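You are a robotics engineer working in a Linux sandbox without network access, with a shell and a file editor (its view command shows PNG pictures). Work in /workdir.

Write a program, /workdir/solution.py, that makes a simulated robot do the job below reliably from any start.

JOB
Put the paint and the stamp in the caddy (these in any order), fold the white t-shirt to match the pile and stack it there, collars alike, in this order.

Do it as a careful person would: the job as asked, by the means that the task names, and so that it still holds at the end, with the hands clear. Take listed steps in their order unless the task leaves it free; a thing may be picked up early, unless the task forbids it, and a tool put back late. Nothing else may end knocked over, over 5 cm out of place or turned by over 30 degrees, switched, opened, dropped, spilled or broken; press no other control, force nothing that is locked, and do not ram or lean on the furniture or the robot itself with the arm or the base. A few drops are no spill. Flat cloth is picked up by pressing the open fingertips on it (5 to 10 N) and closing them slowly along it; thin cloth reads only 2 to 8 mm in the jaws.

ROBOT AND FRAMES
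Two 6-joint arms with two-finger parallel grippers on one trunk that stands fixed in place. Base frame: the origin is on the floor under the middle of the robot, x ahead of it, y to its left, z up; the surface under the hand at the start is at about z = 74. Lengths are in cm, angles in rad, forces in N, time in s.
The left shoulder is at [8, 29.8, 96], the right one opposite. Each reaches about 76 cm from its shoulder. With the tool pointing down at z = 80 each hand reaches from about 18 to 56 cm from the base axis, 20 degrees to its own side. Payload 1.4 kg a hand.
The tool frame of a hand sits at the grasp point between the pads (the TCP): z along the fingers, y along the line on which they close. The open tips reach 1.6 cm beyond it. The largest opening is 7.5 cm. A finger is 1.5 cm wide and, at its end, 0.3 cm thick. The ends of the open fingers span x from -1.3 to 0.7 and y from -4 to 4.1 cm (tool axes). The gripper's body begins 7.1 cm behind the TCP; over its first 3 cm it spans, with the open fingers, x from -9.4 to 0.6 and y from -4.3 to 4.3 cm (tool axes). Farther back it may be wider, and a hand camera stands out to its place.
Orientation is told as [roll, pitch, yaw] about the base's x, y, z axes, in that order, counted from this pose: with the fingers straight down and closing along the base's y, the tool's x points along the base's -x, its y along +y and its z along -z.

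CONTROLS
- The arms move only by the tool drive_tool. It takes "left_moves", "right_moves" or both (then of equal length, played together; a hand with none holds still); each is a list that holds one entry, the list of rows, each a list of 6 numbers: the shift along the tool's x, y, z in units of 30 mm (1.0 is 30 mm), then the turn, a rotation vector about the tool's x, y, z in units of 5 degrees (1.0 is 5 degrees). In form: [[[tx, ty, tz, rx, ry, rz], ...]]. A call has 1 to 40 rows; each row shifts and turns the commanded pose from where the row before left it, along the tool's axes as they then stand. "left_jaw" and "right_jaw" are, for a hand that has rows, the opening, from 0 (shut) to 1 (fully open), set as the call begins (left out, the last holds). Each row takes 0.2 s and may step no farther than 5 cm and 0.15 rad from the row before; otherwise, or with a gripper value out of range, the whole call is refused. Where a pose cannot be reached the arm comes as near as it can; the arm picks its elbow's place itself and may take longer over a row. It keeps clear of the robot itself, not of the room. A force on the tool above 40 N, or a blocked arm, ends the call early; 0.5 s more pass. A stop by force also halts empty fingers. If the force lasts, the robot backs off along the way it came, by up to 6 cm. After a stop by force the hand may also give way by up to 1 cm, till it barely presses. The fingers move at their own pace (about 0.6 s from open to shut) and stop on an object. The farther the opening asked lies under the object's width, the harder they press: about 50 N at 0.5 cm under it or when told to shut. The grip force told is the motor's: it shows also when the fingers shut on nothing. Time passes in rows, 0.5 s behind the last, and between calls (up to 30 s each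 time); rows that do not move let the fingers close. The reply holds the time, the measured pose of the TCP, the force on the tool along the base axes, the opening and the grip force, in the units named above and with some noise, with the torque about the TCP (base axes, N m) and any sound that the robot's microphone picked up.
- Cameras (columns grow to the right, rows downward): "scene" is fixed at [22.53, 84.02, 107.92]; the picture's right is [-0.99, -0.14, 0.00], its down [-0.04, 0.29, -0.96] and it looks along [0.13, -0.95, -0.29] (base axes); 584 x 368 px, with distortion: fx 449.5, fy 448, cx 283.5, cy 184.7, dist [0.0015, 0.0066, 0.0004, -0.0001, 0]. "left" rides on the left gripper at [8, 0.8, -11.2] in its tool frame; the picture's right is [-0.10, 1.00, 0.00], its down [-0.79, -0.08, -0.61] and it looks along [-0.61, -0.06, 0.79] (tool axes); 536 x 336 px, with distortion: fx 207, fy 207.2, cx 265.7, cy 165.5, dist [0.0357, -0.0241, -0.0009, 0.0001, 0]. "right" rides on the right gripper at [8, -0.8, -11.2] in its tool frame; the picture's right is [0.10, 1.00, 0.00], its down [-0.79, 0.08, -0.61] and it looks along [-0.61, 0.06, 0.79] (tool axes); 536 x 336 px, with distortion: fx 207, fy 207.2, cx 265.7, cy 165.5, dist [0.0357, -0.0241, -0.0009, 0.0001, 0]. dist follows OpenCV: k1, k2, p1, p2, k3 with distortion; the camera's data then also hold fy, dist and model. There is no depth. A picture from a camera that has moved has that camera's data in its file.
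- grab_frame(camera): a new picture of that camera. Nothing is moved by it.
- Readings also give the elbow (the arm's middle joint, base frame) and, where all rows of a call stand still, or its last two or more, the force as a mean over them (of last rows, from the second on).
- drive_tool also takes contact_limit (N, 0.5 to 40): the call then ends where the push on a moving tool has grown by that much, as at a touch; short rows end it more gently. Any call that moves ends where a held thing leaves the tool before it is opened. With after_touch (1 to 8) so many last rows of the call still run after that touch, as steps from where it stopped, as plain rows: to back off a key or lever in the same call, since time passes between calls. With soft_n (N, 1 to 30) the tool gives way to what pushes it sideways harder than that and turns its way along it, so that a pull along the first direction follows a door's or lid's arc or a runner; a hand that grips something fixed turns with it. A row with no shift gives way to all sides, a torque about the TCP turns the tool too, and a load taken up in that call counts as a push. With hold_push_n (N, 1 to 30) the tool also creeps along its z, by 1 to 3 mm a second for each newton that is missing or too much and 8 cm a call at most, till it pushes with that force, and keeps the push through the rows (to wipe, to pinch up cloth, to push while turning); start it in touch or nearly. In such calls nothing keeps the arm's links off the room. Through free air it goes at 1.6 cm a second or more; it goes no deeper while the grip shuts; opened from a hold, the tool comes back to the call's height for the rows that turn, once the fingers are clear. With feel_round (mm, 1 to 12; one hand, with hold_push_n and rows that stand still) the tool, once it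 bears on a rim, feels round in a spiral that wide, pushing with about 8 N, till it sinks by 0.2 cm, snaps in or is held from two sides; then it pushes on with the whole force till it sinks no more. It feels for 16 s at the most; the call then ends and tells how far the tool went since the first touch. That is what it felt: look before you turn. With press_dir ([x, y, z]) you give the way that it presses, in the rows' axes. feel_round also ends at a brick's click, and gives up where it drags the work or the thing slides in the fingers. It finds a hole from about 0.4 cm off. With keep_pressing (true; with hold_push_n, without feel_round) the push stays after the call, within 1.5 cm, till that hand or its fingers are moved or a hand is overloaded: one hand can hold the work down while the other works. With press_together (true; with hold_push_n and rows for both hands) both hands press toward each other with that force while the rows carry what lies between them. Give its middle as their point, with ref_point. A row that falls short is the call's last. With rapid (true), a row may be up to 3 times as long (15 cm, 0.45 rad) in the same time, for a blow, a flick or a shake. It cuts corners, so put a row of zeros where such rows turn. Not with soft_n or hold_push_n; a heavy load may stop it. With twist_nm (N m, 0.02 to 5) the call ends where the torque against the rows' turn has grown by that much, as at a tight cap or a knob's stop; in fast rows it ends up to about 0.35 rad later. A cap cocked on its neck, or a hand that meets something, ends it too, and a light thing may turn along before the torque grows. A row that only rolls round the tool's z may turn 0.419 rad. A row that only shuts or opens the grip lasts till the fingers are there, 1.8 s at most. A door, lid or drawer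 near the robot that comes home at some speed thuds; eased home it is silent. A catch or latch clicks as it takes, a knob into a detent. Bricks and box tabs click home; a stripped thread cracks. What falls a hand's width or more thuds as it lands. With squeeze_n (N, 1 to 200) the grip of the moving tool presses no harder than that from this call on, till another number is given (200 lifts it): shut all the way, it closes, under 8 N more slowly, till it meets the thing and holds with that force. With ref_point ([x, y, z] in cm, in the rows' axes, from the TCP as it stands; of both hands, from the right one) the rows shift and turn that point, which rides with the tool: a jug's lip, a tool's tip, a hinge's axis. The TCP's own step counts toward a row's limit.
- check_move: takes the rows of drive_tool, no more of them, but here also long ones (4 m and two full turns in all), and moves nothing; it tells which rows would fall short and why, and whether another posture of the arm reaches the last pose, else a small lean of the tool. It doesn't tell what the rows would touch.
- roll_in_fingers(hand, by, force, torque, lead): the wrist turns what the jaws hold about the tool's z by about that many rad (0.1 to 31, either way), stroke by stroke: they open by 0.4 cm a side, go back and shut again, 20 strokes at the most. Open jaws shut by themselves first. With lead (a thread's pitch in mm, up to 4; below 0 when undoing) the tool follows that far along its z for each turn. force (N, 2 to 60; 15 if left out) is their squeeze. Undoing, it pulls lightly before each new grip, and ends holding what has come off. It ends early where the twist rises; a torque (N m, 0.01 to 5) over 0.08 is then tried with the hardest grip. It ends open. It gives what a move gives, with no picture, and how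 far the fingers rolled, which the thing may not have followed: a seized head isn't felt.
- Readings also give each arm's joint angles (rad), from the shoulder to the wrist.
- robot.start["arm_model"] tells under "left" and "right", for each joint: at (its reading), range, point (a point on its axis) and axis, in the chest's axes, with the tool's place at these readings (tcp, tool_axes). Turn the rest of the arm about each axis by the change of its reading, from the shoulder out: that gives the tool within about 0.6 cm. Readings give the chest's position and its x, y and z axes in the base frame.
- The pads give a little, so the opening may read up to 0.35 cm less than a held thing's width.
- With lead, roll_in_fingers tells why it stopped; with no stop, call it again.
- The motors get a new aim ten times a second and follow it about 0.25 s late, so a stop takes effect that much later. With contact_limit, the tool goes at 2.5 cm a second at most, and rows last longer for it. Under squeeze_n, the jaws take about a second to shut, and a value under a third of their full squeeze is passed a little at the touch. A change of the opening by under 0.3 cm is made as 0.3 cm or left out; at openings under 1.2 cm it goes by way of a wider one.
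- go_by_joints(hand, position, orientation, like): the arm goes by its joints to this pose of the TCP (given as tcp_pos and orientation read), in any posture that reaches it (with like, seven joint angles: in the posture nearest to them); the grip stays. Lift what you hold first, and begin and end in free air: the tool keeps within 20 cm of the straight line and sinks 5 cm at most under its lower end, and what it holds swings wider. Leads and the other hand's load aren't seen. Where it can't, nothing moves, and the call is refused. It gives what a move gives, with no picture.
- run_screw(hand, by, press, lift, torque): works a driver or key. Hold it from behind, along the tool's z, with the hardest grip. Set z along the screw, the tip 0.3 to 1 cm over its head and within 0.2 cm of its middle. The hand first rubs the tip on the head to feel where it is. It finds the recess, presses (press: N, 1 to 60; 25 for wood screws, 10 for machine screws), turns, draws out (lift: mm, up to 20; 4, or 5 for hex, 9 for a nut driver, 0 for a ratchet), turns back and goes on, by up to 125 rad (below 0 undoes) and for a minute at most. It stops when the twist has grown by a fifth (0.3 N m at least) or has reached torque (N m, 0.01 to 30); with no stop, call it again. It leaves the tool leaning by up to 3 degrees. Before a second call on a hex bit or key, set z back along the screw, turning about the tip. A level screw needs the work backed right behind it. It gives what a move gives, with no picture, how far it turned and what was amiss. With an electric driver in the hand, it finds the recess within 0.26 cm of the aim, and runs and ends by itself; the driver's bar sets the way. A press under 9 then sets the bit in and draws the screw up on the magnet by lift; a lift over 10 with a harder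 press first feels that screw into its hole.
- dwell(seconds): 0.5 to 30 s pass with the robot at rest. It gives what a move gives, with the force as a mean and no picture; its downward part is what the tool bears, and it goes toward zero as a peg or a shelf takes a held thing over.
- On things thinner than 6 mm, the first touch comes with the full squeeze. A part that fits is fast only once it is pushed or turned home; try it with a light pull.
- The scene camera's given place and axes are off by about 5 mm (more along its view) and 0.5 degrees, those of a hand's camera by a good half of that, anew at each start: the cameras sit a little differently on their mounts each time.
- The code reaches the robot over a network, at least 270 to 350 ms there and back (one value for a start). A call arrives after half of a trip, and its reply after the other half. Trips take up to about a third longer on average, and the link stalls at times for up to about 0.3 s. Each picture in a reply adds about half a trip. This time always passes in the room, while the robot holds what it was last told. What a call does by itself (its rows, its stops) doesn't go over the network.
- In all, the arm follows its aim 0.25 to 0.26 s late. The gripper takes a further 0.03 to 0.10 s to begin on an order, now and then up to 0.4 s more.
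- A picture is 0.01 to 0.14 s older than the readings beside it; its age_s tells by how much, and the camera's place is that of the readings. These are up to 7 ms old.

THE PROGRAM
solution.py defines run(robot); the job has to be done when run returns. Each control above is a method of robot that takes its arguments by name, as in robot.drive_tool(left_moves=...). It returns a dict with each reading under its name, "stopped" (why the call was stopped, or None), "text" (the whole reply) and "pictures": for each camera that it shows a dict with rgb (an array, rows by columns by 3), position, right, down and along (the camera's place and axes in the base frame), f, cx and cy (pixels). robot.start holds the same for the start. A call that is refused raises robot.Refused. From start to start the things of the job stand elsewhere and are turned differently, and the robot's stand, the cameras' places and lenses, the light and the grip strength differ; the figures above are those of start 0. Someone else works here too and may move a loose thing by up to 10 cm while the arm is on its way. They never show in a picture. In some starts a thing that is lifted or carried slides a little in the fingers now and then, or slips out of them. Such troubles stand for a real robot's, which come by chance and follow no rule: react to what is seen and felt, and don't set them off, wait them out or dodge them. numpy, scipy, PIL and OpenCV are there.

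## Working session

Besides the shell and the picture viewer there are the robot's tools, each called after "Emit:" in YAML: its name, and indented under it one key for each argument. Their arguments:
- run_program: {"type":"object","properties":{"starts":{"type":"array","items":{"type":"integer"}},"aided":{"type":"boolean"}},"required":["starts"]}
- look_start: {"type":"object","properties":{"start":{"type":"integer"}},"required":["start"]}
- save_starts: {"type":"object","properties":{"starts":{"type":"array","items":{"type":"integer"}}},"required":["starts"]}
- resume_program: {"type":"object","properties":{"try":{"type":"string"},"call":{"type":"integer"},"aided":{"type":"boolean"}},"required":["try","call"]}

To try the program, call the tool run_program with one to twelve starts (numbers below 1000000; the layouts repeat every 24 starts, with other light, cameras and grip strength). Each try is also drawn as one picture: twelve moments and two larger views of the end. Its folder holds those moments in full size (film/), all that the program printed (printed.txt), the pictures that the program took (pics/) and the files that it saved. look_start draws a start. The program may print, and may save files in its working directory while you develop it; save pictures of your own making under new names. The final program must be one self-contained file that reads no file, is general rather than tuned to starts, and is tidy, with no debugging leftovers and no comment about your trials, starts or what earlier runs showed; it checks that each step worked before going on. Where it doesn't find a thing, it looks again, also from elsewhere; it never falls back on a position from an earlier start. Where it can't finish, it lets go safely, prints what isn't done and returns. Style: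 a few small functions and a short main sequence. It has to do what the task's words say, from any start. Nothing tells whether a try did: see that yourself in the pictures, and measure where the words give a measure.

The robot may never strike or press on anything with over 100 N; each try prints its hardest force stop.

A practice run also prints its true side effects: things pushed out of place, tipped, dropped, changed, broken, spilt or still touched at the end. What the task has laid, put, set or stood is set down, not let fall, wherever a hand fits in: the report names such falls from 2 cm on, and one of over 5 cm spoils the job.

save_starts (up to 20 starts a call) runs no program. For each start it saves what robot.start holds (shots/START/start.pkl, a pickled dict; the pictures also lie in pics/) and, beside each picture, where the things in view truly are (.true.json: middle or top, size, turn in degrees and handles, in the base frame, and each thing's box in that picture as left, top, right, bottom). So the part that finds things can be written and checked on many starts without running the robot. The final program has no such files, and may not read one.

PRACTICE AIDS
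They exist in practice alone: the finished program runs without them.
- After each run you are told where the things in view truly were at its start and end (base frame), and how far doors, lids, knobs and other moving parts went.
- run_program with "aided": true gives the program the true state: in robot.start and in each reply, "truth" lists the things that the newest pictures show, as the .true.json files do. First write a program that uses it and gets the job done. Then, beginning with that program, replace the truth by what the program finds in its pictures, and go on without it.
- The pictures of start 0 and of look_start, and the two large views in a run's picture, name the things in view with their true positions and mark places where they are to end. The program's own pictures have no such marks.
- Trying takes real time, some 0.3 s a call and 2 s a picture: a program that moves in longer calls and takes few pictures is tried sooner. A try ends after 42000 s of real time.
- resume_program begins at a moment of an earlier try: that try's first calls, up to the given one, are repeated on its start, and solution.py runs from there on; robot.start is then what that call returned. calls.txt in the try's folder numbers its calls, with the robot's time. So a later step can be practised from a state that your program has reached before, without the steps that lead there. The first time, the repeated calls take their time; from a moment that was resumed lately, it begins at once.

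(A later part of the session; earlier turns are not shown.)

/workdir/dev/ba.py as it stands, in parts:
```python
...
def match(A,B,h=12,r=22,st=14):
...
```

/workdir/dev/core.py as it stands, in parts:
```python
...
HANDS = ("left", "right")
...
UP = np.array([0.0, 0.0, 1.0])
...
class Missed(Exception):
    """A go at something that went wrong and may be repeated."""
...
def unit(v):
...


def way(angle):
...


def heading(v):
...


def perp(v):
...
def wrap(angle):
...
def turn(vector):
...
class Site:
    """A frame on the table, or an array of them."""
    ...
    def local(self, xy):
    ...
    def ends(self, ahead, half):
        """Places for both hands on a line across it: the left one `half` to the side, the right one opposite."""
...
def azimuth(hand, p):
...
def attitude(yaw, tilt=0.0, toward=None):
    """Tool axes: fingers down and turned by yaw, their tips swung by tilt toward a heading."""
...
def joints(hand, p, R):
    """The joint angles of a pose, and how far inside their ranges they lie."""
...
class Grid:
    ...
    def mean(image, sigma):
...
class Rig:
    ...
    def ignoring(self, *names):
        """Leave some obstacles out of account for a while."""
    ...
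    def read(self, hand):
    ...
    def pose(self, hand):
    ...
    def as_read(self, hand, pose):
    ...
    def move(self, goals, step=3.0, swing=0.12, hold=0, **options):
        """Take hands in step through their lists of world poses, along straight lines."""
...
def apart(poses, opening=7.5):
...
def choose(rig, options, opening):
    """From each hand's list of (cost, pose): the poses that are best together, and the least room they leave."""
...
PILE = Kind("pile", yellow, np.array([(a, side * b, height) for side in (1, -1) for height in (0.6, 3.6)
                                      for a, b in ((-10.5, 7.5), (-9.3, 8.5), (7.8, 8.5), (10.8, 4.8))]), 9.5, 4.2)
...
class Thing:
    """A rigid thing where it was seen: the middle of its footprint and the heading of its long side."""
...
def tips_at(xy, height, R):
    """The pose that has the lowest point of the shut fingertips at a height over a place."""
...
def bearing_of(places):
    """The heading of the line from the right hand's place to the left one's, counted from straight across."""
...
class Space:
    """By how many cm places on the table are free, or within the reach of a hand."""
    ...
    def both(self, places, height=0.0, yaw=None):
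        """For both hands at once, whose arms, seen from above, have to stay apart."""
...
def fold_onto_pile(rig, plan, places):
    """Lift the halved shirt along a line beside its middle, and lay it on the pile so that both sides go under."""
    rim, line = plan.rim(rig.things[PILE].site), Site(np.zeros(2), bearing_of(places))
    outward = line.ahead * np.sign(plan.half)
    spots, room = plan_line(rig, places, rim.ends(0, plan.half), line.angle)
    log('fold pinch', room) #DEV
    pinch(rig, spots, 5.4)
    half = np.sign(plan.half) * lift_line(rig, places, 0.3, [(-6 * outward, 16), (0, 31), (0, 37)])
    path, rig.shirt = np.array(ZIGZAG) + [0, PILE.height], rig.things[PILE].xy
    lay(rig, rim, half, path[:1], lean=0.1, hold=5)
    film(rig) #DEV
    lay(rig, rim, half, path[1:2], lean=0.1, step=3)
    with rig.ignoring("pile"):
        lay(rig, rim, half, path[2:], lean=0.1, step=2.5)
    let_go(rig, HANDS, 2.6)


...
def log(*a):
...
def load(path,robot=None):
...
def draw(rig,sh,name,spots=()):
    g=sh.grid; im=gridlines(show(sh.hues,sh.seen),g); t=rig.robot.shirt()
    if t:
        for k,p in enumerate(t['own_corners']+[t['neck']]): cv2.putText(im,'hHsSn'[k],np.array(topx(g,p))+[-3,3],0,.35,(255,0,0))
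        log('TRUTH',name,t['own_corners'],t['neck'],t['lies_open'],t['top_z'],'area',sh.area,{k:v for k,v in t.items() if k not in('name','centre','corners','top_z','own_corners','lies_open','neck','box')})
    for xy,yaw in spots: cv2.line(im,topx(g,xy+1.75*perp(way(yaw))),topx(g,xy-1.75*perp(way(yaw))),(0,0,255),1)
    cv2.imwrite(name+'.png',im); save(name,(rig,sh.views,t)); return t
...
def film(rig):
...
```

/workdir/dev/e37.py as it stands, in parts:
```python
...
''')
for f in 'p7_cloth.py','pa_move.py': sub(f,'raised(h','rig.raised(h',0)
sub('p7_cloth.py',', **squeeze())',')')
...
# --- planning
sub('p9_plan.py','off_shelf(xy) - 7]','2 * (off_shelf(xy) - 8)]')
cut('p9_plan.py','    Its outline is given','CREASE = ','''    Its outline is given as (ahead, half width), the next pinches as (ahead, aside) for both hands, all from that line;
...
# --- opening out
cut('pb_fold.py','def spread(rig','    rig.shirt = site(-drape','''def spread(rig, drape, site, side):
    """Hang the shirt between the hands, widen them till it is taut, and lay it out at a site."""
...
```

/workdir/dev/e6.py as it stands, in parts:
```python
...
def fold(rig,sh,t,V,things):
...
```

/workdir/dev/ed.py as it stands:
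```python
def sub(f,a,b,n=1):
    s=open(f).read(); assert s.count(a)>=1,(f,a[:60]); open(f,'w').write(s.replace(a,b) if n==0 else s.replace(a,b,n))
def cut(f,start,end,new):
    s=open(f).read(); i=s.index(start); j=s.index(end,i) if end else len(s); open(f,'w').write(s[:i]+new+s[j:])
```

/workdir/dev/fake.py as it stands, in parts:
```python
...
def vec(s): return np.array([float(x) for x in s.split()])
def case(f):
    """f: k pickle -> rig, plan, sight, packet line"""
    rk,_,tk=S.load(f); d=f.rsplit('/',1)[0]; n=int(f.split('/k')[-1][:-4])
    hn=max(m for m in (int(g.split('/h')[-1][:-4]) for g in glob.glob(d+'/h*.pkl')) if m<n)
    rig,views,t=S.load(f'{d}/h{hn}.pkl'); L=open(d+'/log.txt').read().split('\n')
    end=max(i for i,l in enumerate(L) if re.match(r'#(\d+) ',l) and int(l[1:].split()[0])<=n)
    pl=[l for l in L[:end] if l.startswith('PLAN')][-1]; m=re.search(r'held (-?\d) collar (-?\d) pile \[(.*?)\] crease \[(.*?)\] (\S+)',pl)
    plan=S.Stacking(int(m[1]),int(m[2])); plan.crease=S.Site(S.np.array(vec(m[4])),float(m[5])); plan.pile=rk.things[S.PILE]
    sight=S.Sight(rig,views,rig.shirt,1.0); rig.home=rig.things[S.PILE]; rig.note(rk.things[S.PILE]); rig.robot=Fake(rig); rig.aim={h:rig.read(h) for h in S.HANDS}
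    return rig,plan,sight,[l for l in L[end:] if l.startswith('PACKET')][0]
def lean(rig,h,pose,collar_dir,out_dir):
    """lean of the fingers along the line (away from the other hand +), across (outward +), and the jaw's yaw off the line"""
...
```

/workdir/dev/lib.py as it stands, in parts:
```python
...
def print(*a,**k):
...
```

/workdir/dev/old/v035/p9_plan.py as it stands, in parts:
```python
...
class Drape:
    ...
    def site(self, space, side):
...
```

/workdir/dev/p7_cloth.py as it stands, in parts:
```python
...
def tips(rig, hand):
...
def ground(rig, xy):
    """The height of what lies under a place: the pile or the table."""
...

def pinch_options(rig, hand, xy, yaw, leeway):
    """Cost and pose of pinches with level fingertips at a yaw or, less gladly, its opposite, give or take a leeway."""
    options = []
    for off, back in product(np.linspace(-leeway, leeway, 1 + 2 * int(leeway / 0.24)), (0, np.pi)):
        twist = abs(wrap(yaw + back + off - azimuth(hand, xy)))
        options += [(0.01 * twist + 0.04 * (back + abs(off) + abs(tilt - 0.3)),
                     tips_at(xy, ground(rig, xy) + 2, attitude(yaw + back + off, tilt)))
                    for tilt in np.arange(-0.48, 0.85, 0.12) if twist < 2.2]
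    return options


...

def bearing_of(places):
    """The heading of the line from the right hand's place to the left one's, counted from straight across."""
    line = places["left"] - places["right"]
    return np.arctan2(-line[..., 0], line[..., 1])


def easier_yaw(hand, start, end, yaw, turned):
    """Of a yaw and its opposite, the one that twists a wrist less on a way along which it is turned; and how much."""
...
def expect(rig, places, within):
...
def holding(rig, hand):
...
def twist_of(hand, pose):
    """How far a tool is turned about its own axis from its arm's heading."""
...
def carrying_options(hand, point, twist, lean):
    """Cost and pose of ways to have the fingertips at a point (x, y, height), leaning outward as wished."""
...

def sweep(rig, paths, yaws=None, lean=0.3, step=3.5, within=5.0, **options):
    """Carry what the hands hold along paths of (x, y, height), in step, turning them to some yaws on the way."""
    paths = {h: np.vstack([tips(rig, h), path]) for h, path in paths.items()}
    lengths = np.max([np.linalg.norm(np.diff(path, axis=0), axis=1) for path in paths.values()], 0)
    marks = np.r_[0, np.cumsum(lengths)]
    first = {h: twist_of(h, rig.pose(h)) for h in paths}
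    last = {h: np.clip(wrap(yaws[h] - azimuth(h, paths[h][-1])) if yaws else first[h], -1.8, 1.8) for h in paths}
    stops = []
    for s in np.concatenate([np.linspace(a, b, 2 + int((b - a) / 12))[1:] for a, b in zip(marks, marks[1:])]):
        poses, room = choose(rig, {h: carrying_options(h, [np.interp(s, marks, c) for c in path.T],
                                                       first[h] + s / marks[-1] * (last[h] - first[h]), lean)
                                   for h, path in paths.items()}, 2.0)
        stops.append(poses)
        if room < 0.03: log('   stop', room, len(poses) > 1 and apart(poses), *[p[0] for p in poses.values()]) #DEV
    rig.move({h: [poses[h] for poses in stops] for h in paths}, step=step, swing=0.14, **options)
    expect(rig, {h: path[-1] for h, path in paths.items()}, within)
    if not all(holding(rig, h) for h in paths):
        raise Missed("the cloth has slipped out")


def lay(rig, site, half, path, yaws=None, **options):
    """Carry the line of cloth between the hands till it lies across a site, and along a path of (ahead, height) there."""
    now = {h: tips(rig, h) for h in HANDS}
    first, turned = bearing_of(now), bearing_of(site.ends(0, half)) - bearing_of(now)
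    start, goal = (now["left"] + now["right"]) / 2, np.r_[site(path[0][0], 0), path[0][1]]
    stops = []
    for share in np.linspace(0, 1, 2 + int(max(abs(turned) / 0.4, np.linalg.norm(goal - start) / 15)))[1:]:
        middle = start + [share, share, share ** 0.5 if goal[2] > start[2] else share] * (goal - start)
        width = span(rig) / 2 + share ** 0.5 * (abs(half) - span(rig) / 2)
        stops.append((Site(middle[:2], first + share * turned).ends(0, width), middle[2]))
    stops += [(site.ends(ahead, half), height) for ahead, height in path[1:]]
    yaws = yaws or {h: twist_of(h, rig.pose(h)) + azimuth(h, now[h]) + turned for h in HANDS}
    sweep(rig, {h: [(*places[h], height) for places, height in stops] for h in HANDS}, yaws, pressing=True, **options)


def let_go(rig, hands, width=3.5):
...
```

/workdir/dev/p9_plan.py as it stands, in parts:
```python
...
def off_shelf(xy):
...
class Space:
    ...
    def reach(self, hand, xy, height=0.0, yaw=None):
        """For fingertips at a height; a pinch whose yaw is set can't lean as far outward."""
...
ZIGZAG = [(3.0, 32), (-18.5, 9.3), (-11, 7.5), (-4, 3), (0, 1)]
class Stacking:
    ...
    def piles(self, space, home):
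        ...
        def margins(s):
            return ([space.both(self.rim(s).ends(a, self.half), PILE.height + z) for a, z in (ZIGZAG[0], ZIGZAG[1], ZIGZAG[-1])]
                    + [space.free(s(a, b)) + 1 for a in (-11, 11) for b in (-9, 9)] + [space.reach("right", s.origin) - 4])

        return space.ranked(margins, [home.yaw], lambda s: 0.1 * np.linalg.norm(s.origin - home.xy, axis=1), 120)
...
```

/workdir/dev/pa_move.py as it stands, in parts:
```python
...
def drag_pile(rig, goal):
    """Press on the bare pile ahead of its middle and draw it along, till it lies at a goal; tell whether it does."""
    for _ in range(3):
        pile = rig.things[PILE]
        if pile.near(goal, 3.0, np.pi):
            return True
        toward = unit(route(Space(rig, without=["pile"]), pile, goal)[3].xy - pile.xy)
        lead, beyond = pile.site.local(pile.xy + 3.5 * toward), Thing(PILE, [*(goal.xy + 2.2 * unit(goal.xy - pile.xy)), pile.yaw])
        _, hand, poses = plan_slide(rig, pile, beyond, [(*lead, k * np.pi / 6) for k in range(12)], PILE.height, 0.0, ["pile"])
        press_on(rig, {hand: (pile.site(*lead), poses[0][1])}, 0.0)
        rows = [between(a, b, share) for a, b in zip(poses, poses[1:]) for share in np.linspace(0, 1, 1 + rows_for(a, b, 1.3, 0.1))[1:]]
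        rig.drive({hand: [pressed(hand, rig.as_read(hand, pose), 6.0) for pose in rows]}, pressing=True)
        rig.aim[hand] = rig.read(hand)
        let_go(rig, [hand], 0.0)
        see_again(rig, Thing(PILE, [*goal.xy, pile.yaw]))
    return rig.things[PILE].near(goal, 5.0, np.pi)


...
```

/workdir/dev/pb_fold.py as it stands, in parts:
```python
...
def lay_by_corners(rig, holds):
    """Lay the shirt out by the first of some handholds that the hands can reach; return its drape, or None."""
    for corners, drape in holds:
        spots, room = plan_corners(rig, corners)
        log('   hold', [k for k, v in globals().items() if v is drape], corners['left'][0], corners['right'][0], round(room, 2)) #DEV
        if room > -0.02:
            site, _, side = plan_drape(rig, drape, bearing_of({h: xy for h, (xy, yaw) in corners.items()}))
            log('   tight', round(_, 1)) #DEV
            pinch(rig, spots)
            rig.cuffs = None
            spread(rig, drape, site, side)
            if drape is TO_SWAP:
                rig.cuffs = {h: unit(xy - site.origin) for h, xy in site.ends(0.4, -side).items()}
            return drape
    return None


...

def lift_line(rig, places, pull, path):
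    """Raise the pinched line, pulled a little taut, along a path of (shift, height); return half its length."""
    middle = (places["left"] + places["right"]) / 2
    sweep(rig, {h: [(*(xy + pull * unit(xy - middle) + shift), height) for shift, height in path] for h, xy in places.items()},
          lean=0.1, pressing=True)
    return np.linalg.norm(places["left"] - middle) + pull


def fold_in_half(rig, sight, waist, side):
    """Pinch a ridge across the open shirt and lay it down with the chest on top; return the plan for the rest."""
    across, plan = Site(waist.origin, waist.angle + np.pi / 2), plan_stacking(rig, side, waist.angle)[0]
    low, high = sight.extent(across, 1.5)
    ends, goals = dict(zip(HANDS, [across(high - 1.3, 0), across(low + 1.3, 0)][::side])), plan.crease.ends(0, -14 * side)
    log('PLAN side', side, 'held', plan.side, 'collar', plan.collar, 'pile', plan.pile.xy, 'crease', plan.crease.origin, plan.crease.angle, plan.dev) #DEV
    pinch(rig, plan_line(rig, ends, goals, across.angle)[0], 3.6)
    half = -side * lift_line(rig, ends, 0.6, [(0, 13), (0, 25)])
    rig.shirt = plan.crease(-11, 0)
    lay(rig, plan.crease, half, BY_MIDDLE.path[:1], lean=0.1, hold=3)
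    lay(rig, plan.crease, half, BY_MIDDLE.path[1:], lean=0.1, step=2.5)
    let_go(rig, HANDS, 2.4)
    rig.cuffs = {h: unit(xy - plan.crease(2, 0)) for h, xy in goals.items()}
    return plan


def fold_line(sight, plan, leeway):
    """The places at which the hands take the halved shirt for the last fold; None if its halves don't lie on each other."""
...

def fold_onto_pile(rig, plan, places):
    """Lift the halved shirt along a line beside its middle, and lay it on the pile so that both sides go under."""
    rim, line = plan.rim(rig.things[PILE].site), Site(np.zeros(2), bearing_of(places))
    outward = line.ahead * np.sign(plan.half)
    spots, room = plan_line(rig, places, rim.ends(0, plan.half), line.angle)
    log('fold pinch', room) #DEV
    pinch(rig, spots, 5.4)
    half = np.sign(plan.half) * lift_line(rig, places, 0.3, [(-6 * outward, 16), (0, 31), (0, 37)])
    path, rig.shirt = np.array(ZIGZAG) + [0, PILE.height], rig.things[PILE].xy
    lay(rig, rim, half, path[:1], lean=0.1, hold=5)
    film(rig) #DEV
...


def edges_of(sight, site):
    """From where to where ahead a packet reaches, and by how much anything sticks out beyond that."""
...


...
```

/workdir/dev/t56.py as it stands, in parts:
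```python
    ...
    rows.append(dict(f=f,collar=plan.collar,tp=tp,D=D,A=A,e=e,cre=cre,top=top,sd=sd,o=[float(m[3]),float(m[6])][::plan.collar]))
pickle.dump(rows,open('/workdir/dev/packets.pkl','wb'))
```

```bash
cd /workdir/dev; cat > t59.py <<'E'
from fake import *
from core import *
import sys
def kept_options(point,R):
    level=unit(np.cross(R[:,1],UP))
    return [(0.1*abs(tilt)+0.05*abs(roll),tips_at(point,point[2],turn(level*roll)@R@turn([0,tilt,0]))) for tilt in np.arange(-0.6,0.65,0.15) for roll in np.arange(-1.0,1.1,0.2)]
rig,plan,sight,pk=case('/workdir/runs/038_start129/k277.pkl'); rig.obstacles={}; sp=Space(rig)
for yaw in(-30,-15,0,15):
    print('yaw',yaw,'  columns y=',list(range(-22,1,4)))
    for x in range(50,29,-4):
        row=[]
        for y in range(-22,1,4):
            rim=plan.rim(Site([x,y],np.radians(yaw))); goals=rim.ends(0,plan.half*8.5/9); b=bearing_of(goals)
            R={'left':attitude(b,0.8),'right':attitude(b+np.pi,0.45)}
            poses,r=choose(rig,{h:kept_options(np.r_[goals[h],5.2],R[h]) for h in HANDS},2.0)
            line=unit(goals['left']-goals['right']); out=perp(line)*(-np.sign(plan.half))
            A=np.array([lean(rig,h,rig.as_read(h,poses[h]),line*(1 if h=='left' else -1),out)[:2] for h in HANDS])
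            row.append(f"{r:5.2f} g{apart(poses,2):4.1f} m{float(sp.both(rim.ends(0,plan.half),5.2)):4.1f} {A[0,1]:3.0f}{A[1,1]:4.0f}{A[1,0]:4.0f}")
        print(x,' | '.join(row))
E
python3 t59.py
```

```text
yaw -30   columns y= [-22, -18, -14, -10, -6, -2]
50 -0.10 g 0.6 m-7.5  37 -43   0 |  0.03 g 1.2 m-4.4  46 -34 -11 |  0.08 g 3.6 m-1.9  54 -26 -34 |  0.11 g 5.6 m-1.9  37 -26 -46 |  0.09 g 4.9 m-1.9  46 -26 -34 |  0.09 g 4.9 m-1.9  46 -26 -34
46  0.03 g 1.2 m-5.1  46 -26 -11 |  0.08 g 3.6 m-1.9  54 -26 -34 |  0.12 g 4.9 m-1.9  46 -26 -34 |  0.11 g 4.9 m-1.9  46 -26 -34 |  0.09 g 4.1 m-1.9  46 -26 -23 |  0.09 g 4.1 m-1.9  46 -26 -23
42  0.09 g 3.3 m-2.8  63 -26 -11 |  0.10 g 3.7 m-1.9  63 -26 -11 |  0.10 g 5.0 m-1.9  54 -26 -23 |  0.10 g 4.1 m-1.9  46 -26 -23 |  0.09 g 4.2 m-1.9  46 -26 -11 |  0.12 g 5.8 m-1.9  46 -26 -23
38  0.09 g 3.2 m-1.9  63 -17 -11 |  0.08 g 2.9 m-1.9  63 -17 -11 |  0.11 g 4.1 m-1.9  63 -17 -11 |  0.10 g 4.4 m-1.9  54 -17 -11 |  0.09 g 3.9 m-1.9  54 -26   0 |  0.08 g 4.4 m-1.9  46 -26   0
34 -0.01 g 0.3 m-4.8  54 -17  11 |  0.02 g 1.0 m-4.8  54 -17  11 |  0.06 g 2.4 m-4.8  63 -17  11 |  0.07 g 2.7 m-4.8  54 -17  11 |  0.06 g 2.7 m-4.8  54 -17  11 |  0.05 g 2.2 m-4.8  46 -17  11
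30 -0.09 g 0.5 m-12.8  63  -9  23 | -0.08 g 0.7 m-12.8  63  -9  23 | -0.07 g 1.6 m-12.8  63  -9  23 | -0.06 g 1.6 m-12.8  63  -9  23 | -0.05 g 1.8 m-12.8  54  -9  23 | -0.05 g 2.3 m-12.8  46  -9  23
yaw -15   columns y= [-22, -18, -14, -10, -6, -2]
50 -0.08 g 2.0 m-7.9  54 -26 -11 |  0.08 g 3.3 m-4.9  63 -26 -11 |  0.10 g 4.0 m-2.0  63 -26 -23 |  0.12 g 4.9 m 0.9  46 -26 -34 |  0.10 g 4.1 m 0.5  46 -26 -23 |  0.10 g 4.1 m 0.2  46 -26 -23
46  0.08 g 3.3 m-5.4  63 -26 -11 |  0.10 g 3.7 m-2.3  63 -26 -11 |  0.11 g 4.4 m 0.8  54 -26 -23 |  0.10 g 4.1 m 1.6  46 -26 -23 |  0.11 g 4.2 m 1.2  54 -26 -11 |  0.09 g 4.2 m 0.9  46 -26 -11
42  0.10 g 3.7 m-3.1  63 -26 -11 |  0.08 g 3.1 m 0.2  54 -26 -11 |  0.12 g 4.3 m 2.7  63 -26 -11 |  0.10 g 4.2 m 2.3  46 -26 -11 |  0.10 g 3.9 m 2.0  54 -26   0 |  0.11 g 4.4 m 1.7  46 -26   0
38  0.10 g 4.3 m-0.9  63 -52   0 |  0.10 g 4.4 m 2.5  54 -17 -11 |  0.09 g 4.2 m 3.3  46 -26 -11 |  0.10 g 4.4 m 3.0  46 -26   0 |  0.11 g 4.4 m 2.7  46 -26   0 |  0.11 g 4.4 m 2.4  46 -26   0
34  0.03 g 1.3 m-4.2  63  -9  11 |  0.06 g 2.4 m-4.2  63 -17  11 |  0.09 g 3.5 m-4.2  63 -17  11 |  0.09 g 3.5 m-4.2  54 -17  11 |  0.09 g 3.4 m-4.2  46 -17  11 |  0.08 g 3.4 m-4.2  46 -17  11
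30 -0.01 g 0.6 m-12.2  63 -34  57 | -0.01 g 1.2 m-12.2  63 -34  57 | -0.01 g 1.2 m-12.2  63 -34  57 | -0.01 g 1.2 m-12.2  63 -34  57 | -0.04 g 3.3 m-12.2  46 -17  23 | -0.02 g 3.9 m-12.2  46  -9  23
yaw 0   columns y= [-22, -18, -14, -10, -6, -2]
50 -0.01 g 3.3 m-7.8  63 -26 -11 |  0.10 g 4.0 m-4.9  63 -26 -23 |  0.10 g 4.9 m-2.0  46 -26 -34 |  0.12 g 5.0 m 0.7  54 -26 -23 |  0.12 g 4.2 m 3.3  54 -26 -11 |  0.09 g 4.2 m 2.8  46 -26 -11
46  0.10 g 4.0 m-5.2  63 -26 -23 |  0.11 g 4.4 m-2.2  54 -26 -23 |  0.10 g 4.1 m 0.8  46 -26 -23 |  0.10 g 3.8 m 3.6  63 -26   0 |  0.10 g 3.9 m 4.0  54 -26   0 |  0.12 g 4.4 m 3.4  46 -26   0
42  0.09 g 3.4 m-2.8  63 -26 -11 |  0.12 g 4.3 m 0.4  63 -26 -11 |  0.10 g 4.2 m 3.5  46 -26 -11 |  0.11 g 3.9 m 5.1  54 -26   0 |  0.12 g 4.4 m 4.6  46 -26   0 |  0.11 g 4.4 m 4.1  46 -26   0
38  0.12 g 4.3 m-0.4  63 -26 -11 |  0.11 g 3.9 m 2.8  54 -26   0 |  0.11 g 4.4 m 5.4  46 -26   0 |  0.12 g 4.4 m 5.7  46 -26   0 |  0.11 g 4.4 m 5.2  46 -26   0 |  0.11 g 4.4 m 4.7  46 -26   0
34  0.12 g 4.3 m-2.0  63 -26  11 |  0.11 g 4.3 m-2.0  54 -34  11 |  0.10 g 4.4 m-2.0  54 -26  11 |  0.10 g 3.9 m-2.0  46 -26  11 |  0.11 g 4.4 m-2.0  46 -26  11 |  0.13 g 5.0 m-2.0  46 -26  11
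30  0.03 g 4.6 m-10.0  63 -26  23 |  0.03 g 4.1 m-10.0  54 -34  23 |  0.05 g 5.2 m-10.0  54 -26  23 |  0.06 g 5.2 m-10.0  54 -26  23 |  0.07 g 5.5 m-10.0  54 -26  23 |  0.07 g 5.8 m-10.0  46 -26  23
yaw 15   columns y= [-22, -18, -14, -10, -6, -2]
50  0.07 g 4.5 m-7.2  72 -17 -11 |  0.09 g 3.7 m-4.3  63 -26 -11 |  0.12 g 4.3 m-1.5  63 -26 -11 |  0.10 g 3.8 m 1.1  63 -26   0 |  0.10 g 3.9 m 3.6  54 -26   0 |  0.10 g 3.9 m 5.7  54 -26   0
46  0.08 g 3.2 m-4.5  63 -17 -11 |  0.12 g 4.3 m-1.5  63 -26 -11 |  0.10 g 3.8 m 1.4  63 -26   0 |  0.10 g 3.9 m 4.1  54 -26   0 |  0.10 g 4.3 m 6.7  46 -26   0 |  0.10 g 4.3 m 6.1  46 -26   0
42  0.09 g 3.9 m-1.9  63 -17   0 |  0.11 g 3.9 m 1.2  54 -26   0 |  0.11 g 4.4 m 4.1  46 -26   0 |  0.10 g 4.4 m 7.0  46 -26   0 |  0.10 g 4.3 m 7.2  46 -26   0 |  0.11 g 4.3 m 6.6  46 -26   0
38  0.12 g 4.4 m 0.5  54 -17   0 |  0.12 g 4.4 m 3.7  46 -26   0 |  0.11 g 4.4 m 6.1  46 -26   0 |  0.10 g 4.3 m 7.6  46 -26   0 |  0.11 g 4.3 m 7.7  46 -26   0 |  0.11 g 4.4 m 7.0  46 -26   0
34  0.12 g 4.4 m 0.9  54 -17   0 |  0.12 g 4.4 m 1.2  46 -26   0 |  0.11 g 4.4 m 1.7  46 -26   0 |  0.11 g 4.3 m 1.7  46 -26   0 |  0.11 g 4.4 m 1.7  46 -26   0 |  0.11 g 4.4 m 1.7  46 -26   0
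30  0.12 g 4.7 m-6.3  54 -26  23 |  0.09 g 4.9 m-6.3  46 -26  11 |  0.09 g 4.1 m-6.3  46 -26  11 |  0.10 g 5.9 m-6.3  46 -26  11 |  0.10 g 5.9 m-6.3  46 -26  11 |  0.09 g 3.9 m-6.3  46 -26  11
```

```bash
cd /workdir/dev; cat > t60.py <<'E'
from fake import *
from core import *
import pickle
for r in pickle.load(open('/workdir/dev/packets.pkl','rb')):
    f=r['f']; n=int(f.split('/k')[-1][:-4]); L=open(f.rsplit('/',1)[0]+'/log.txt').read().split('\n')
    end=max(i for i,l in enumerate(L) if re.match(r'#(\d+) ',l) and int(l[1:].split()[0])<=n); beg=max(i for i,l in enumerate(L[:end]) if l.startswith('fold pinch'))
    i=[i for i in range(beg,end) if L[i].startswith('FILM')][0]; t=eval(L[i][5:]); m=[re.search(r'\| l \[(.*?)\].*\| r \[(.*?)\]',l) for l in L[beg:i] if '| r [' in l and '| l [' in l][-1]
    col,cre=[vec(m[1]),vec(m[2])][::r['collar']]; s=Site(cre[:2],heading(col-cre)); z=(col[2]+cre[2])/2
    P=[np.r_[s.local(np.array(p[:2]))[0],p[2]-z] for p in t[0]+[t[1]]]
    rk,views,tk=load(f); pile=rk.things[PILE].site; Q=[pile.local(np.array(p[:2]))-r['e'] for p in tk['own_corners']]
    print(f.split('/')[-2][1:].replace('_start','/').ljust(6),'lean',round(r['A']['pinch'][0,1]),'depth',round(r['tp'][0][0],1),'o',r['o'],'hang hHsSn',*[np.round(p) for p in P],'packet h',np.round(Q[0]),'H',np.round(Q[1]),'skew',round(r['cre'][2]-r['cre'][0],1),'far',round(r['sd'][:,1].mean(),1))
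E
python3 t60.py
```

```text
37/102 lean 21 depth -18.7 o [0.66, 0.33] hang hHsSn [ 18. -24.] [18. -5.] [  6. -13.] [ 15. -30.] [17. -4.] packet h [11. -0.] H [10. -4.] skew 1.5 far 9.9
37/102 lean 14 depth -17.0 o [0.66, 0.33] hang hHsSn [ 17. -23.] [16. -7.] [ 7. -9.] [ 10. -32.] [17. -7.] packet h [12. -2.] H [10. -2.] skew 1.3 far 9.2
37/106 lean 20 depth -17.5 o [0.68, 0.37] hang hHsSn [ 18. -24.] [18. -1.] [ 10. -10.] [  9. -31.] [18. -7.] packet h [11.  1.] H [12. -8.] skew -0.3 far 10.4
37/107 lean 34 depth -17.4 o [0.53, 0.3] hang hHsSn [ 19. -24.] [17. -0.] [ 10. -11.] [ 13. -29.] [20. -5.] packet h [11. -1.] H [11. -9.] skew -0.4 far 8.9
37/107 lean 21 depth -18.0 o [0.66, 0.36] hang hHsSn [ 17. -24.] [19. -1.] [  9. -12.] [ 10. -30.] [19. -6.] packet h [ 9. -2.] H [12. -9.] skew -1.7 far 9.4
37/110 lean 7 depth -17.5 o [0.47, 0.34] hang hHsSn [ 15. -23.] [16. -6.] [  9. -10.] [  8. -31.] [17. -7.] packet h [ 9. -4.] H [11. -3.] skew -0.9 far 9.8
37/110 lean 14 depth -17.7 o [0.78, 0.34] hang hHsSn [ 15. -22.] [16. -3.] [ 11. -10.] [  8. -29.] [18. -6.] packet h [ 7. -1.] H [11. -6.] skew -0.8 far 9.3
37/111 lean 14 depth -17.5 o [0.48, 0.32] hang hHsSn [ 18. -23.] [17. -4.] [14. -8.] [  6. -31.] [18. -9.] packet h [12.  2.] H [12. -6.] skew -2.2 far 9.9
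37/114 lean -28 depth -16.7 o [0.56, 0.3] hang hHsSn [ 23. -24.] [21. -1.] [ 10. -12.] [ 13. -32.] [18. -6.] packet h [15. -4.] H [ 14. -11.] skew 0.2 far 7.5
37/114 lean -48 depth -17.0 o [0.53, 0.3] hang hHsSn [ 12. -24.] [17. -5.] [ 15. -11.] [  6. -32.] [ 19. -10.] packet h [ 7. -3.] H [12. -6.] skew -2.6 far 8.1
37/115 lean 21 depth -17.5 o [0.67, 0.35] hang hHsSn [ 18. -25.] [17. -2.] [10. -9.] [ 11. -31.] [18. -7.] packet h [10. -0.] H [11. -7.] skew -1.1 far 10.5
37/116 lean 14 depth -18.0 o [0.43, 0.36] hang hHsSn [ 19. -23.] [18. -5.] [  8. -12.] [ 13. -30.] [19. -5.] packet h [ 8. -1.] H [11. -4.] skew -1.9 far 9.8
37/116 lean 21 depth -17.7 o [0.73, 0.3] hang hHsSn [ 17. -23.] [18. -5.] [ 12. -12.] [ 11. -30.] [20. -7.] packet h [8. 1.] H [ 9. -3.] skew -1.5 far 9.1
37/117 lean 14 depth -15.9 o [0.48, 0.35] hang hHsSn [19. -4.] [ 17. -21.] [  9. -29.] [ 11. -11.] [18. -5.] packet h [12.  2.] H [ 9. -2.] skew 1.7 far 8.5
37/167 lean 21 depth -17.8 o [0.43, 0.35] hang hHsSn [ 19. -23.] [18. -6.] [ 10. -12.] [  7. -30.] [18. -8.] packet h [13. -1.] H [13. -4.] skew -1.4 far 9.1
37/98  lean 21 depth -17.5 o [0.55, 0.35] hang hHsSn [ 19. -23.] [14. -0.] [10. -7.] [ 15. -31.] [18. -7.] packet h [9. 0.] H [ 7. -8.] skew 0.7 far 10.8
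38/120 lean 14 depth -17.0 o [0.59, 0.37] hang hHsSn [ 20. -21.] [15. -3.] [10. -8.] [ 13. -31.] [18. -7.] packet h [10.  1.] H [ 7. -6.] skew -0.5 far 9.5
38/121 lean 21 depth -16.6 o [0.57, 0.33] hang hHsSn [ 17. -23.] [14. -5.] [  9. -11.] [ 13. -31.] [17. -7.] packet h [ 8. -1.] H [ 6. -4.] skew 0.4 far 9.0
38/121 lean 21 depth -17.0 o [0.42, 0.36] hang hHsSn [ 14. -22.] [13. -7.] [ 10. -11.] [ 10. -31.] [18. -7.] packet h [ 7. -1.] H [ 7. -2.] skew -1.0 far 9.4
38/123 lean 0 depth -16.1 o [0.75, 0.35] hang hHsSn [ 20. -19.] [17. -6.] [  8. -10.] [ 18. -27.] [20. -4.] packet h [11.  0.] H [ 7. -7.] skew 1.2 far 9.0
38/124 lean 40 depth -16.3 o [0.45, 0.33] hang hHsSn [ 19. -23.] [17. -5.] [ 13. -11.] [ 13. -31.] [21. -7.] packet h [8. 1.] H [ 7. -2.] skew -0.1 far 8.9
38/125 lean -7 depth -16.4 o [0.62, 0.38] hang hHsSn [ 19. -21.] [17. -3.] [ 11. -11.] [ 13. -28.] [18. -4.] packet h [10. -0.] H [ 8. -8.] skew 0.6 far 8.6
38/127 lean -47 depth -17.8 o [0.45, 0.33] hang hHsSn [ 20. -23.] [17. -5.] [ 13. -13.] [ 14. -31.] [21. -6.] packet h [ 7. -6.] H [ 8. -4.] skew -1.5 far 7.0
38/129 lean 20 depth -16.4 o [0.46, 0.17] hang hHsSn [ 19. -21.] [17. -6.] [ 14. -14.] [ 14. -29.] [21. -5.] packet h [10. -5.] H [ 8. -3.] skew 0.3 far 6.9
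38/129 lean 20 depth -15.5 o [0.72, 0.3] hang hHsSn [ 16. -21.] [15. -5.] [ 13. -13.] [  9. -30.] [19. -6.] packet h [ 9. -4.] H [ 8. -5.] skew -0.7 far 6.8
38/132 lean 48 depth -16.6 o [0.52, 0.32] hang hHsSn [ 12. -24.] [17. -2.] [ 13. -13.] [ 10. -28.] [19. -6.] packet h [ 4. -3.] H [10. -6.] skew -3.1 far 8.7
38/133 lean 7 depth -16.0 o [0.73, 0.45] hang hHsSn [ 13. -23.] [14. -4.] [ 13. -11.] [  8. -29.] [15. -7.] packet h [ 5. -0.] H [ 6. -4.] skew 0.3 far 9.5
38/142 lean -14 depth -16.1 o [0.76, 0.36] hang hHsSn [ 17. -21.] [17. -6.] [ 15. -14.] [ 12. -29.] [20. -5.] packet h [7. 0.] H [ 7. -4.] skew -2.4 far 9.3
```

```bash
cd /workdir/dev; cat > /tmp/e1.py <<'E'
import sys; sys.path.insert(0,'/workdir/dev')
from ed import *
cut('p7_cloth.py','def pinch_options','def bearing_of','''def pinch_options(rig, hand, xy, yaw, leeway, wished=None):
    """Cost and pose of pinches with level fingertips at a yaw or, less gladly, its opposite, give or take a leeway."""
    options = []
    for off, back in product(np.linspace(-leeway, leeway, 1 + 2 * int(leeway / 0.24)), (0, np.pi)):
        twist = abs(wrap(yaw + back + off - azimuth(hand, xy)))
        options += [(0.01 * twist + 0.04 * (back + abs(off) + (abs(tilt - 0.3) if wished is None else 2 * abs(tilt - wished))),
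                     tips_at(xy, ground(rig, xy) + 2, attitude(yaw + back + off, tilt)))
                    for tilt in np.arange(-0.48, 0.85, 0.12) if twist < 2.2]
    return options


def plan_corners(rig, corners):
    """For each hand's corner (place, heading) the place and tool axes of the best pinch; and the room that they leave."""
    poses, room = choose(rig, {h: pinch_options(rig, h, xy, easier_yaw(h, xy, xy, yaw, 0)[0], 1.0)
                               for h, (xy, yaw) in corners.items()}, 4.0)
    return {h: (xy, poses[h][1]) for h, (xy, yaw) in corners.items()}, room


def plan_line(rig, places, goals, yaw, tilts=(None, None)):
    """The same for a line with a place for each hand, with the wrists set for carrying it to goals."""
    turned = bearing_of(goals) - bearing_of(places)
    poses, room = choose(rig, {h: pinch_options(rig, h, places[h], easier_yaw(h, places[h], goals[h], yaw, turned)[0], 0.3, tilt)
                               for h, tilt in zip(HANDS, tilts)}, 4.5)
    return {h: (xy, poses[h][1]) for h, xy in places.items()}, room


def grips_of(spots):
    """The tool axes of two pinches, in the frame of the line between them."""
    return {h: turn(-UP * bearing_of({g: xy for g, (xy, Q) in spots.items()})) @ R for h, (_, R) in spots.items()}


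''')
cut('p7_cloth.py','def sweep(','def lay(','''def kept_options(hand, points, grips):
    """The same for one of two hands that should keep their grips as they are against the line between them."""
    point, R = points[hand], turn(UP * bearing_of(points)) @ grips[hand]
    twist = twist_of(hand, (point, R))
    R = turn(UP * (np.clip(twist, -1.8, 1.8) - twist)) @ R
    return [(0.1 * abs(tilt) + 0.05 * abs(roll), tips_at(point, point[2], turn(roll * unit(np.cross(R[:, 1], UP))) @ R @ turn([0, tilt, 0])))
            for tilt in np.linspace(-1.2, 1.2, 17) for roll in np.linspace(-1.2, 1.2, 17)]


def sweep(rig, paths, yaws=None, lean=0.3, grips=None, step=3.5, within=5.0, **options):
    """Carry what the hands hold along paths of (x, y, height), in step, turning them to some yaws or keeping their grips."""
    paths = {h: np.vstack([tips(rig, h), path]) for h, path in paths.items()}
    lengths = np.max([np.linalg.norm(np.diff(path, axis=0), axis=1) for path in paths.values()], 0)
    marks = np.r_[0, np.cumsum(lengths)]
    first = {h: twist_of(h, rig.pose(h)) for h in paths}
    last = {h: np.clip(wrap(yaws[h] - azimuth(h, paths[h][-1])) if yaws else first[h], -1.8, 1.8) for h in paths}
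    stops = []
    for s in np.concatenate([np.linspace(a, b, 2 + int((b - a) / 12))[1:] for a, b in zip(marks, marks[1:])]):
        points = {h: np.array([np.interp(s, marks, c) for c in path.T]) for h, path in paths.items()}
        poses, room = choose(rig, {h: kept_options(h, points, grips) if grips else
                                   carrying_options(h, points[h], first[h] + s / marks[-1] * (last[h] - first[h]), lean) for h in paths}, 2.0)
        stops.append(poses)
        if room < 0.03: log('   stop', room, len(poses) > 1 and apart(poses), *[p[0] for p in poses.values()]) #DEV
    rig.move({h: [poses[h] for poses in stops] for h in paths}, step=step, swing=0.14, **options)
    expect(rig, {h: path[-1] for h, path in paths.items()}, within)
    if not all(holding(rig, h) for h in paths):
        raise Missed("the cloth has slipped out")


''')
sub('pb_fold.py','def lift_line(rig, places, pull, path):','def lift_line(rig, places, pull, path, **options):')
sub('pb_fold.py','''          lean=0.1, pressing=True)
    return np.linalg''','''          pressing=True, **options)
    return np.linalg''')
sub('pb_fold.py','lift_line(rig, ends, 0.6, [(0, 13), (0, 25)])','lift_line(rig, ends, 0.6, [(0, 13), (0, 25)], lean=0.1)')
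cut('pb_fold.py','def fold_onto_pile','def edges_of','''def plan_last_fold(rig, places, goals):
    """Pinches that lean as the hands will have to at their goals on the pile: turning a pinch would shift the fold."""
    ends, first = {h: np.r_[xy, PILE.height + 1] for h, xy in goals.items()}, plan_line(rig, places, goals, bearing_of(places))[0]
    with rig.ignoring("pile"):
        poses = choose(rig, {h: kept_options(h, ends, grips_of(first)) for h in HANDS}, 2.0)[0]
    tilts = [min(np.arctan2(-poses[h][1][2, 0], -poses[h][1][2, 2]), 0.72) for h in HANDS]
    return plan_line(rig, places, goals, bearing_of(places), tilts)[0]


def fold_onto_pile(rig, plan, places):
    """Lift the halved shirt along a line beside its middle, and lay it on the pile so that both sides go under."""
    rim, outward = plan.rim(rig.things[PILE].site), way(bearing_of(places)) * np.sign(plan.half)
    spots = plan_last_fold(rig, places, rim.ends(0, plan.half))
    log('fold pinch') #DEV
    pinch(rig, spots, 5.4)
    grips, path = grips_of(spots), np.array(ZIGZAG) + [0, PILE.height]
    half = np.sign(plan.half) * lift_line(rig, places, 0.3, [(-6 * outward, 16), (0, 31), (0, 37)], grips=grips)
    rig.shirt = rig.things[PILE].xy
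    lay(rig, rim, half, path[:1], grips=grips, hold=5)
    film(rig) #DEV
    lay(rig, rim, half, path[1:2], grips=grips, step=3)
    with rig.ignoring("pile"):
        lay(rig, rim, half, path[2:], grips=grips, step=2.5)
        lags = {h: rim.local(tips(rig, h)[:2])[0] * rim.ahead for h in HANDS}
        sweep(rig, {h: [(*(xy - lags[h]), path[-1, 1])] for h, xy in rim.ends(0, half).items()}, grips=grips, pressing=True)
    log('   END', *[np.r_[rim.local(tips(rig, h)[:2]), tips(rig, h)[2], (rig.pose(h)[1][:2, 2] @ np.array([rim.ahead, rim.aside]).T), spots[h][1][:2, 2] @ outward] for h in HANDS], 'lags', *lags.values(), 'gap', apart({h: rig.pose(h) for h in HANDS}, 1)) #DEV
    let_go(rig, HANDS, 2.6)


''')
sub('p9_plan.py','''+ [space.reach("right", s.origin) - 4])''','''
                    + [space.reach("right", s.origin) - 4, off_shelf(s.origin) - 21])''')
sub('p9_plan.py','for b in (-9, 9)] \n','for b in (-9, 9)]\n')
sub('pa_move.py','''        lead, beyond = pile.site.local(pile.xy + 3.5 * toward), Thing(PILE, [*(goal.xy + 2.2 * unit(goal.xy - pile.xy)), pile.yaw])
''','''        lead = pile.site.local(pile.xy + 3.5 * toward) + [0.7, 0]
        beyond = Thing(PILE, [*(goal.xy + 2.2 * unit(goal.xy - pile.xy)), pile.yaw])
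''')
sub('pb_fold.py','''        if room > -0.02:
''','''        if room > -0.02 and corners["left"][0][1] > corners["right"][0][1] - 14:
''')
E
python3 /tmp/e1.py; ./build.sh e_full.py; cat > t61.py <<'E'
from fake import *
import sys,time
S.film=lambda rig:None; S.log=lambda *a:None
for f in sorted(sum([glob.glob('/workdir/runs/'+g+'/k*.pkl') for g in sys.argv[1:]],[])):
    rig,plan,sight,pk=case(f); places=S.fold_line(sight,plan,9); marks={}
    P,LG=S.pinch,S.let_go
    def pinch(rig,*a): P(rig,*a); marks['pinch']={h:rig.read(h) for h in S.HANDS}; rig.robot.track.clear()
    def lg(rig,*a): marks['end']={h:rig.read(h) for h in S.HANDS}; marks['track']=list(rig.robot.track); rig.robot.track.clear(); LG(rig,*a); marks['track'].append({h:sum([t[h] for t in rig.robot.track],[]) for h in S.HANDS})
    S.pinch,S.let_go=pinch,lg; t0=time.time()
    S.fold_onto_pile(rig,plan,places); S.pinch,S.let_go=P,LG; t0=time.time()-t0
    def A(poses):
        line=S.unit((poses['left'][0]-poses['right'][0])[:2]); out=S.perp(line)*(-np.sign(plan.half))
        return np.array([lean(rig,h,poses[h],line*(1 if h=='left' else -1),out)[:2] for h in S.HANDS[::plan.collar]])
    a,b=A(marks['pinch']),A(marks['end']); T=marks['track']; top=A({h:T[1][h][-1] for h in S.HANDS}); far=A({h:T[2][h][-1] for h in S.HANDS})
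    G=[min(S.apart({h:t[h][k] for h in S.HANDS},1) for k in range(len(t['left']))) for t in T]; J=[min(S.joints(h,*p)[1] for h in S.HANDS for p in t[h]) for t in T]
    print(f.split('/')[-2][1:].replace('_start','/').ljust(6),plan.collar,'lean',np.round(a[:,1]),'d',np.round(b[:,1]-a[:,1]),'roll',np.round(b[:,0]),'top',np.round(top[:,1]-a[:,1]),np.round(top[:,0]),'far',np.round(far[:,1]-a[:,1]),np.round(far[:,0]),'gaps',np.round(G),'J',np.round(min(J),2),'rows',[len(t['left'])-1 for t in T][:5],round(t0))
E
python3 t61.py '037_*' '038_*' | sed 's/\. / /g; s/\.\]/]/g'
```

```text
37/102 1 lean [ 41 -27] d [ 9 -0] roll [-6 -3] top [42 11] [-37 -36] far [ 0 -0] [-5 -3] gaps [4 4 5 5 5 5] J 0.1 rows [14, 22, 12, 10, 1] 6
37/102 1 lean [ 34 -41] d [ 8 17] roll [11 -4] top [38 34] [ 45 -37] far [-0 -0] [ 7 -6] gaps [4 4 5 4 4 4] J 0.09 rows [15, 19, 12, 10, 1] 6
37/106 1 lean [ 41 -20] d [8 0] roll [-9 -3] top [41  3] [-43 -36] far [-0  0] [-7 -3] gaps [5 4 6 5 6 5] J 0.08 rows [14, 22, 12, 10, 1] 6
37/107 1 lean [ 34 -34] d [24 -2] roll [-21  12] top [47  5] [-64 -39] far [ 0 -0] [-4 -4] gaps [4 4 5 4 4 4] J 0.11 rows [15, 25, 13, 11, 1] 6
37/107 1 lean [ 41 -27] d [17 -2] roll [-11  14] top [29  2] [ 34 -28] far [1 1] [  4 -11] gaps [4 5 4 2 2 1] J 0.09 rows [15, 25, 12, 11, 1] 6
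37/110 1 lean [ 41 -27] d [ 9 -0] roll [-9 -4] top [39  5] [-55 -38] far [ 0 -0] [-7 -4] gaps [4 4 5 4 4 4] J 0.09 rows [15, 23, 12, 10, 1] 6
37/110 1 lean [ 41 -27] d [10  1] roll [ -0 -12] top [23  5] [ 42 -45] far [ 0 -0] [-6 -4] gaps [4 5 5 5 5 4] J 0.09 rows [15, 27, 15, 10, 1] 6
37/111 1 lean [ 41 -14] d [0 1] roll [ 6 -9] top [33  7] [-24 -36] far [-0  0] [-2 -1] gaps [4 5 4 4 5 5] J 0.11 rows [15, 23, 12, 10, 1] 6
37/114 -1 lean [-28 -20] d [0 6] roll [ -3 -37] top [-4 25] [ 31 -69] far [-17   3] [ -4 -21] gaps [5 4 5 5 6 2] J 0.1 rows [14, 22, 12, 10, 1] 6
37/114 -1 lean [-48  44] d [ 1 -3] roll [-12 -28] top [ 1 -3] [-12 -27] far [ 0 -1] [ -9 -25] gaps [4 4 4 5 5 5] J 0.11 rows [15, 18, 12, 10, 1] 6
37/115 1 lean [ 41 -34] d [-0  0] roll [-3 -2] top [34 20] [-17 -35] far [-0  0] [-0 -0] gaps [4 4 5 4 5 5] J 0.11 rows [14, 20, 12, 10, 1] 6
37/116 1 lean [45 -7] d [20  9] roll [-24   0] top [27 -8] [ 33 -35] far [  3 -17] [-14 -10] gaps [4 5 4 4 4 4] J 0.09 rows [15, 23, 12, 10, 1] 6
37/116 1 lean [ 40 -34] d [22  8] roll [-6  6] top [30  3] [ 43 -37] far [-0 -0] [11 -3] gaps [4 5 4 4 4 4] J 0.08 rows [15, 19, 12, 12, 1] 6
37/117 -1 lean [14 41] d [-2 -5] roll [ 19 -55] top [ 16 -10] [ 44 -69] far [ -1 -23] [ 27 -64] gaps [4 5 4 4 7 3] J 0.1 rows [14, 15, 12, 10, 1] 5
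37/167 1 lean [ 41 -21] d [16 -1] roll [-14   5] top [22  3] [ 44 -28] far [-0  0] [-4 -2] gaps [5 5 4 5 5 5] J 0.11 rows [15, 17, 12, 11, 1] 6
37/98  1 lean [ 41 -27] d [8 1] roll [-8 -7] top [35 21] [ -7 -38] far [-0  0] [-6 -4] gaps [4 5 4 4 4 4] J 0.1 rows [15, 21, 12, 10, 1] 6
38/120 1 lean [ 47 -42] d [ 9 -4] roll [-10 -17] top [33 26] [-36 -43] far [ 0 -0] [ -8 -25] gaps [4 4 5 5 5 5] J 0.09 rows [14, 24, 12, 10, 1] 6
38/121 1 lean [ 41 -27] d [10  1] roll [ -1 -13] top [41 13] [-111  -36] far [-0  0] [-7 -4] gaps [4 4 4 4 6 6] J 0.11 rows [15, 30, 15, 10, 1] 6
38/121 1 lean [ 41 -27] d [17  0] roll [-13  -4] top [41 13] [-111  -36] far [-0  0] [-7 -4] gaps [5 4 5 5 6 6] J 0.1 rows [14, 30, 12, 11, 1] 6
38/123 -1 lean [-0 -7] d [0 6] roll [  0 -43] top [-5  8] [ 34 -69] far [-1 -4] [  9 -51] gaps [4 4 5 8 8 6] J 0.1 rows [15, 17, 12, 10, 1] 5
38/124 1 lean [ 40 -40] d [13 -3] roll [-26 -24] top [33 25] [ 15 -43] far [ 1 -1] [-27 -27] gaps [5 4 5 4 6 6] J 0.1 rows [14, 22, 13, 10, 1] 6
38/125 -1 lean [-7  0] d [-3 13] roll [  6 -59] top [-15  45] [ 38 -65] far [-11  12] [ 31 -51] gaps [4 4 4 4 4 2] J 0.03 rows [16, 17, 12, 10, 1] 5
38/127 -1 lean [-47  41] d [0 6] roll [ 14 -46] top [6 5] [ 37 -70] far [ 0 -3] [ 13 -46] gaps [4 4 4 9 9 8] J -0.01 rows [15, 20, 12, 10, 1] 6
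38/129 1 lean [ 43 -14] d [28  0] roll [-24  -2] top [26 -5] [ 47 -36] far [ 14 -14] [  1 -22] gaps [4 4 5 4 4 4] J 0.1 rows [14, 18, 12, 11, 1] 6
38/129 1 lean [ 43 -14] d [31  0] roll [-21  -2] top [31 -6] [ 19 -28] far [ 10 -14] [ -7 -22] gaps [3 4 5 3 3 3] J 0.09 rows [15, 17, 12, 12, 1] 6
38/132 1 lean [ 48 -21] d [ 9 -0] roll [14 -1] top [27  1] [ 49 -26] far [ 1 -8] [ 15 -27] gaps [4 5 4 2 2 2] J 0.1 rows [14, 21, 12, 10, 1] 6
38/133 1 lean [40  0] d [26 -0] roll [-20  -0] top [ 25 -10] [ 56 -33] far [ 4 -8] [  4 -24] gaps [2 5 4 4 4 4] J 0.09 rows [18, 19, 13, 10, 1] 6
38/142 -1 lean [-14  44] d [ -0 -10] roll [ -1 -48] top [-11 -14] [ 33 -68] far [-20 -13] [ 31 -55] gaps [ 5  4  5  5 10  9] J 0.09 rows [14, 15, 12, 10, 1] 5
```

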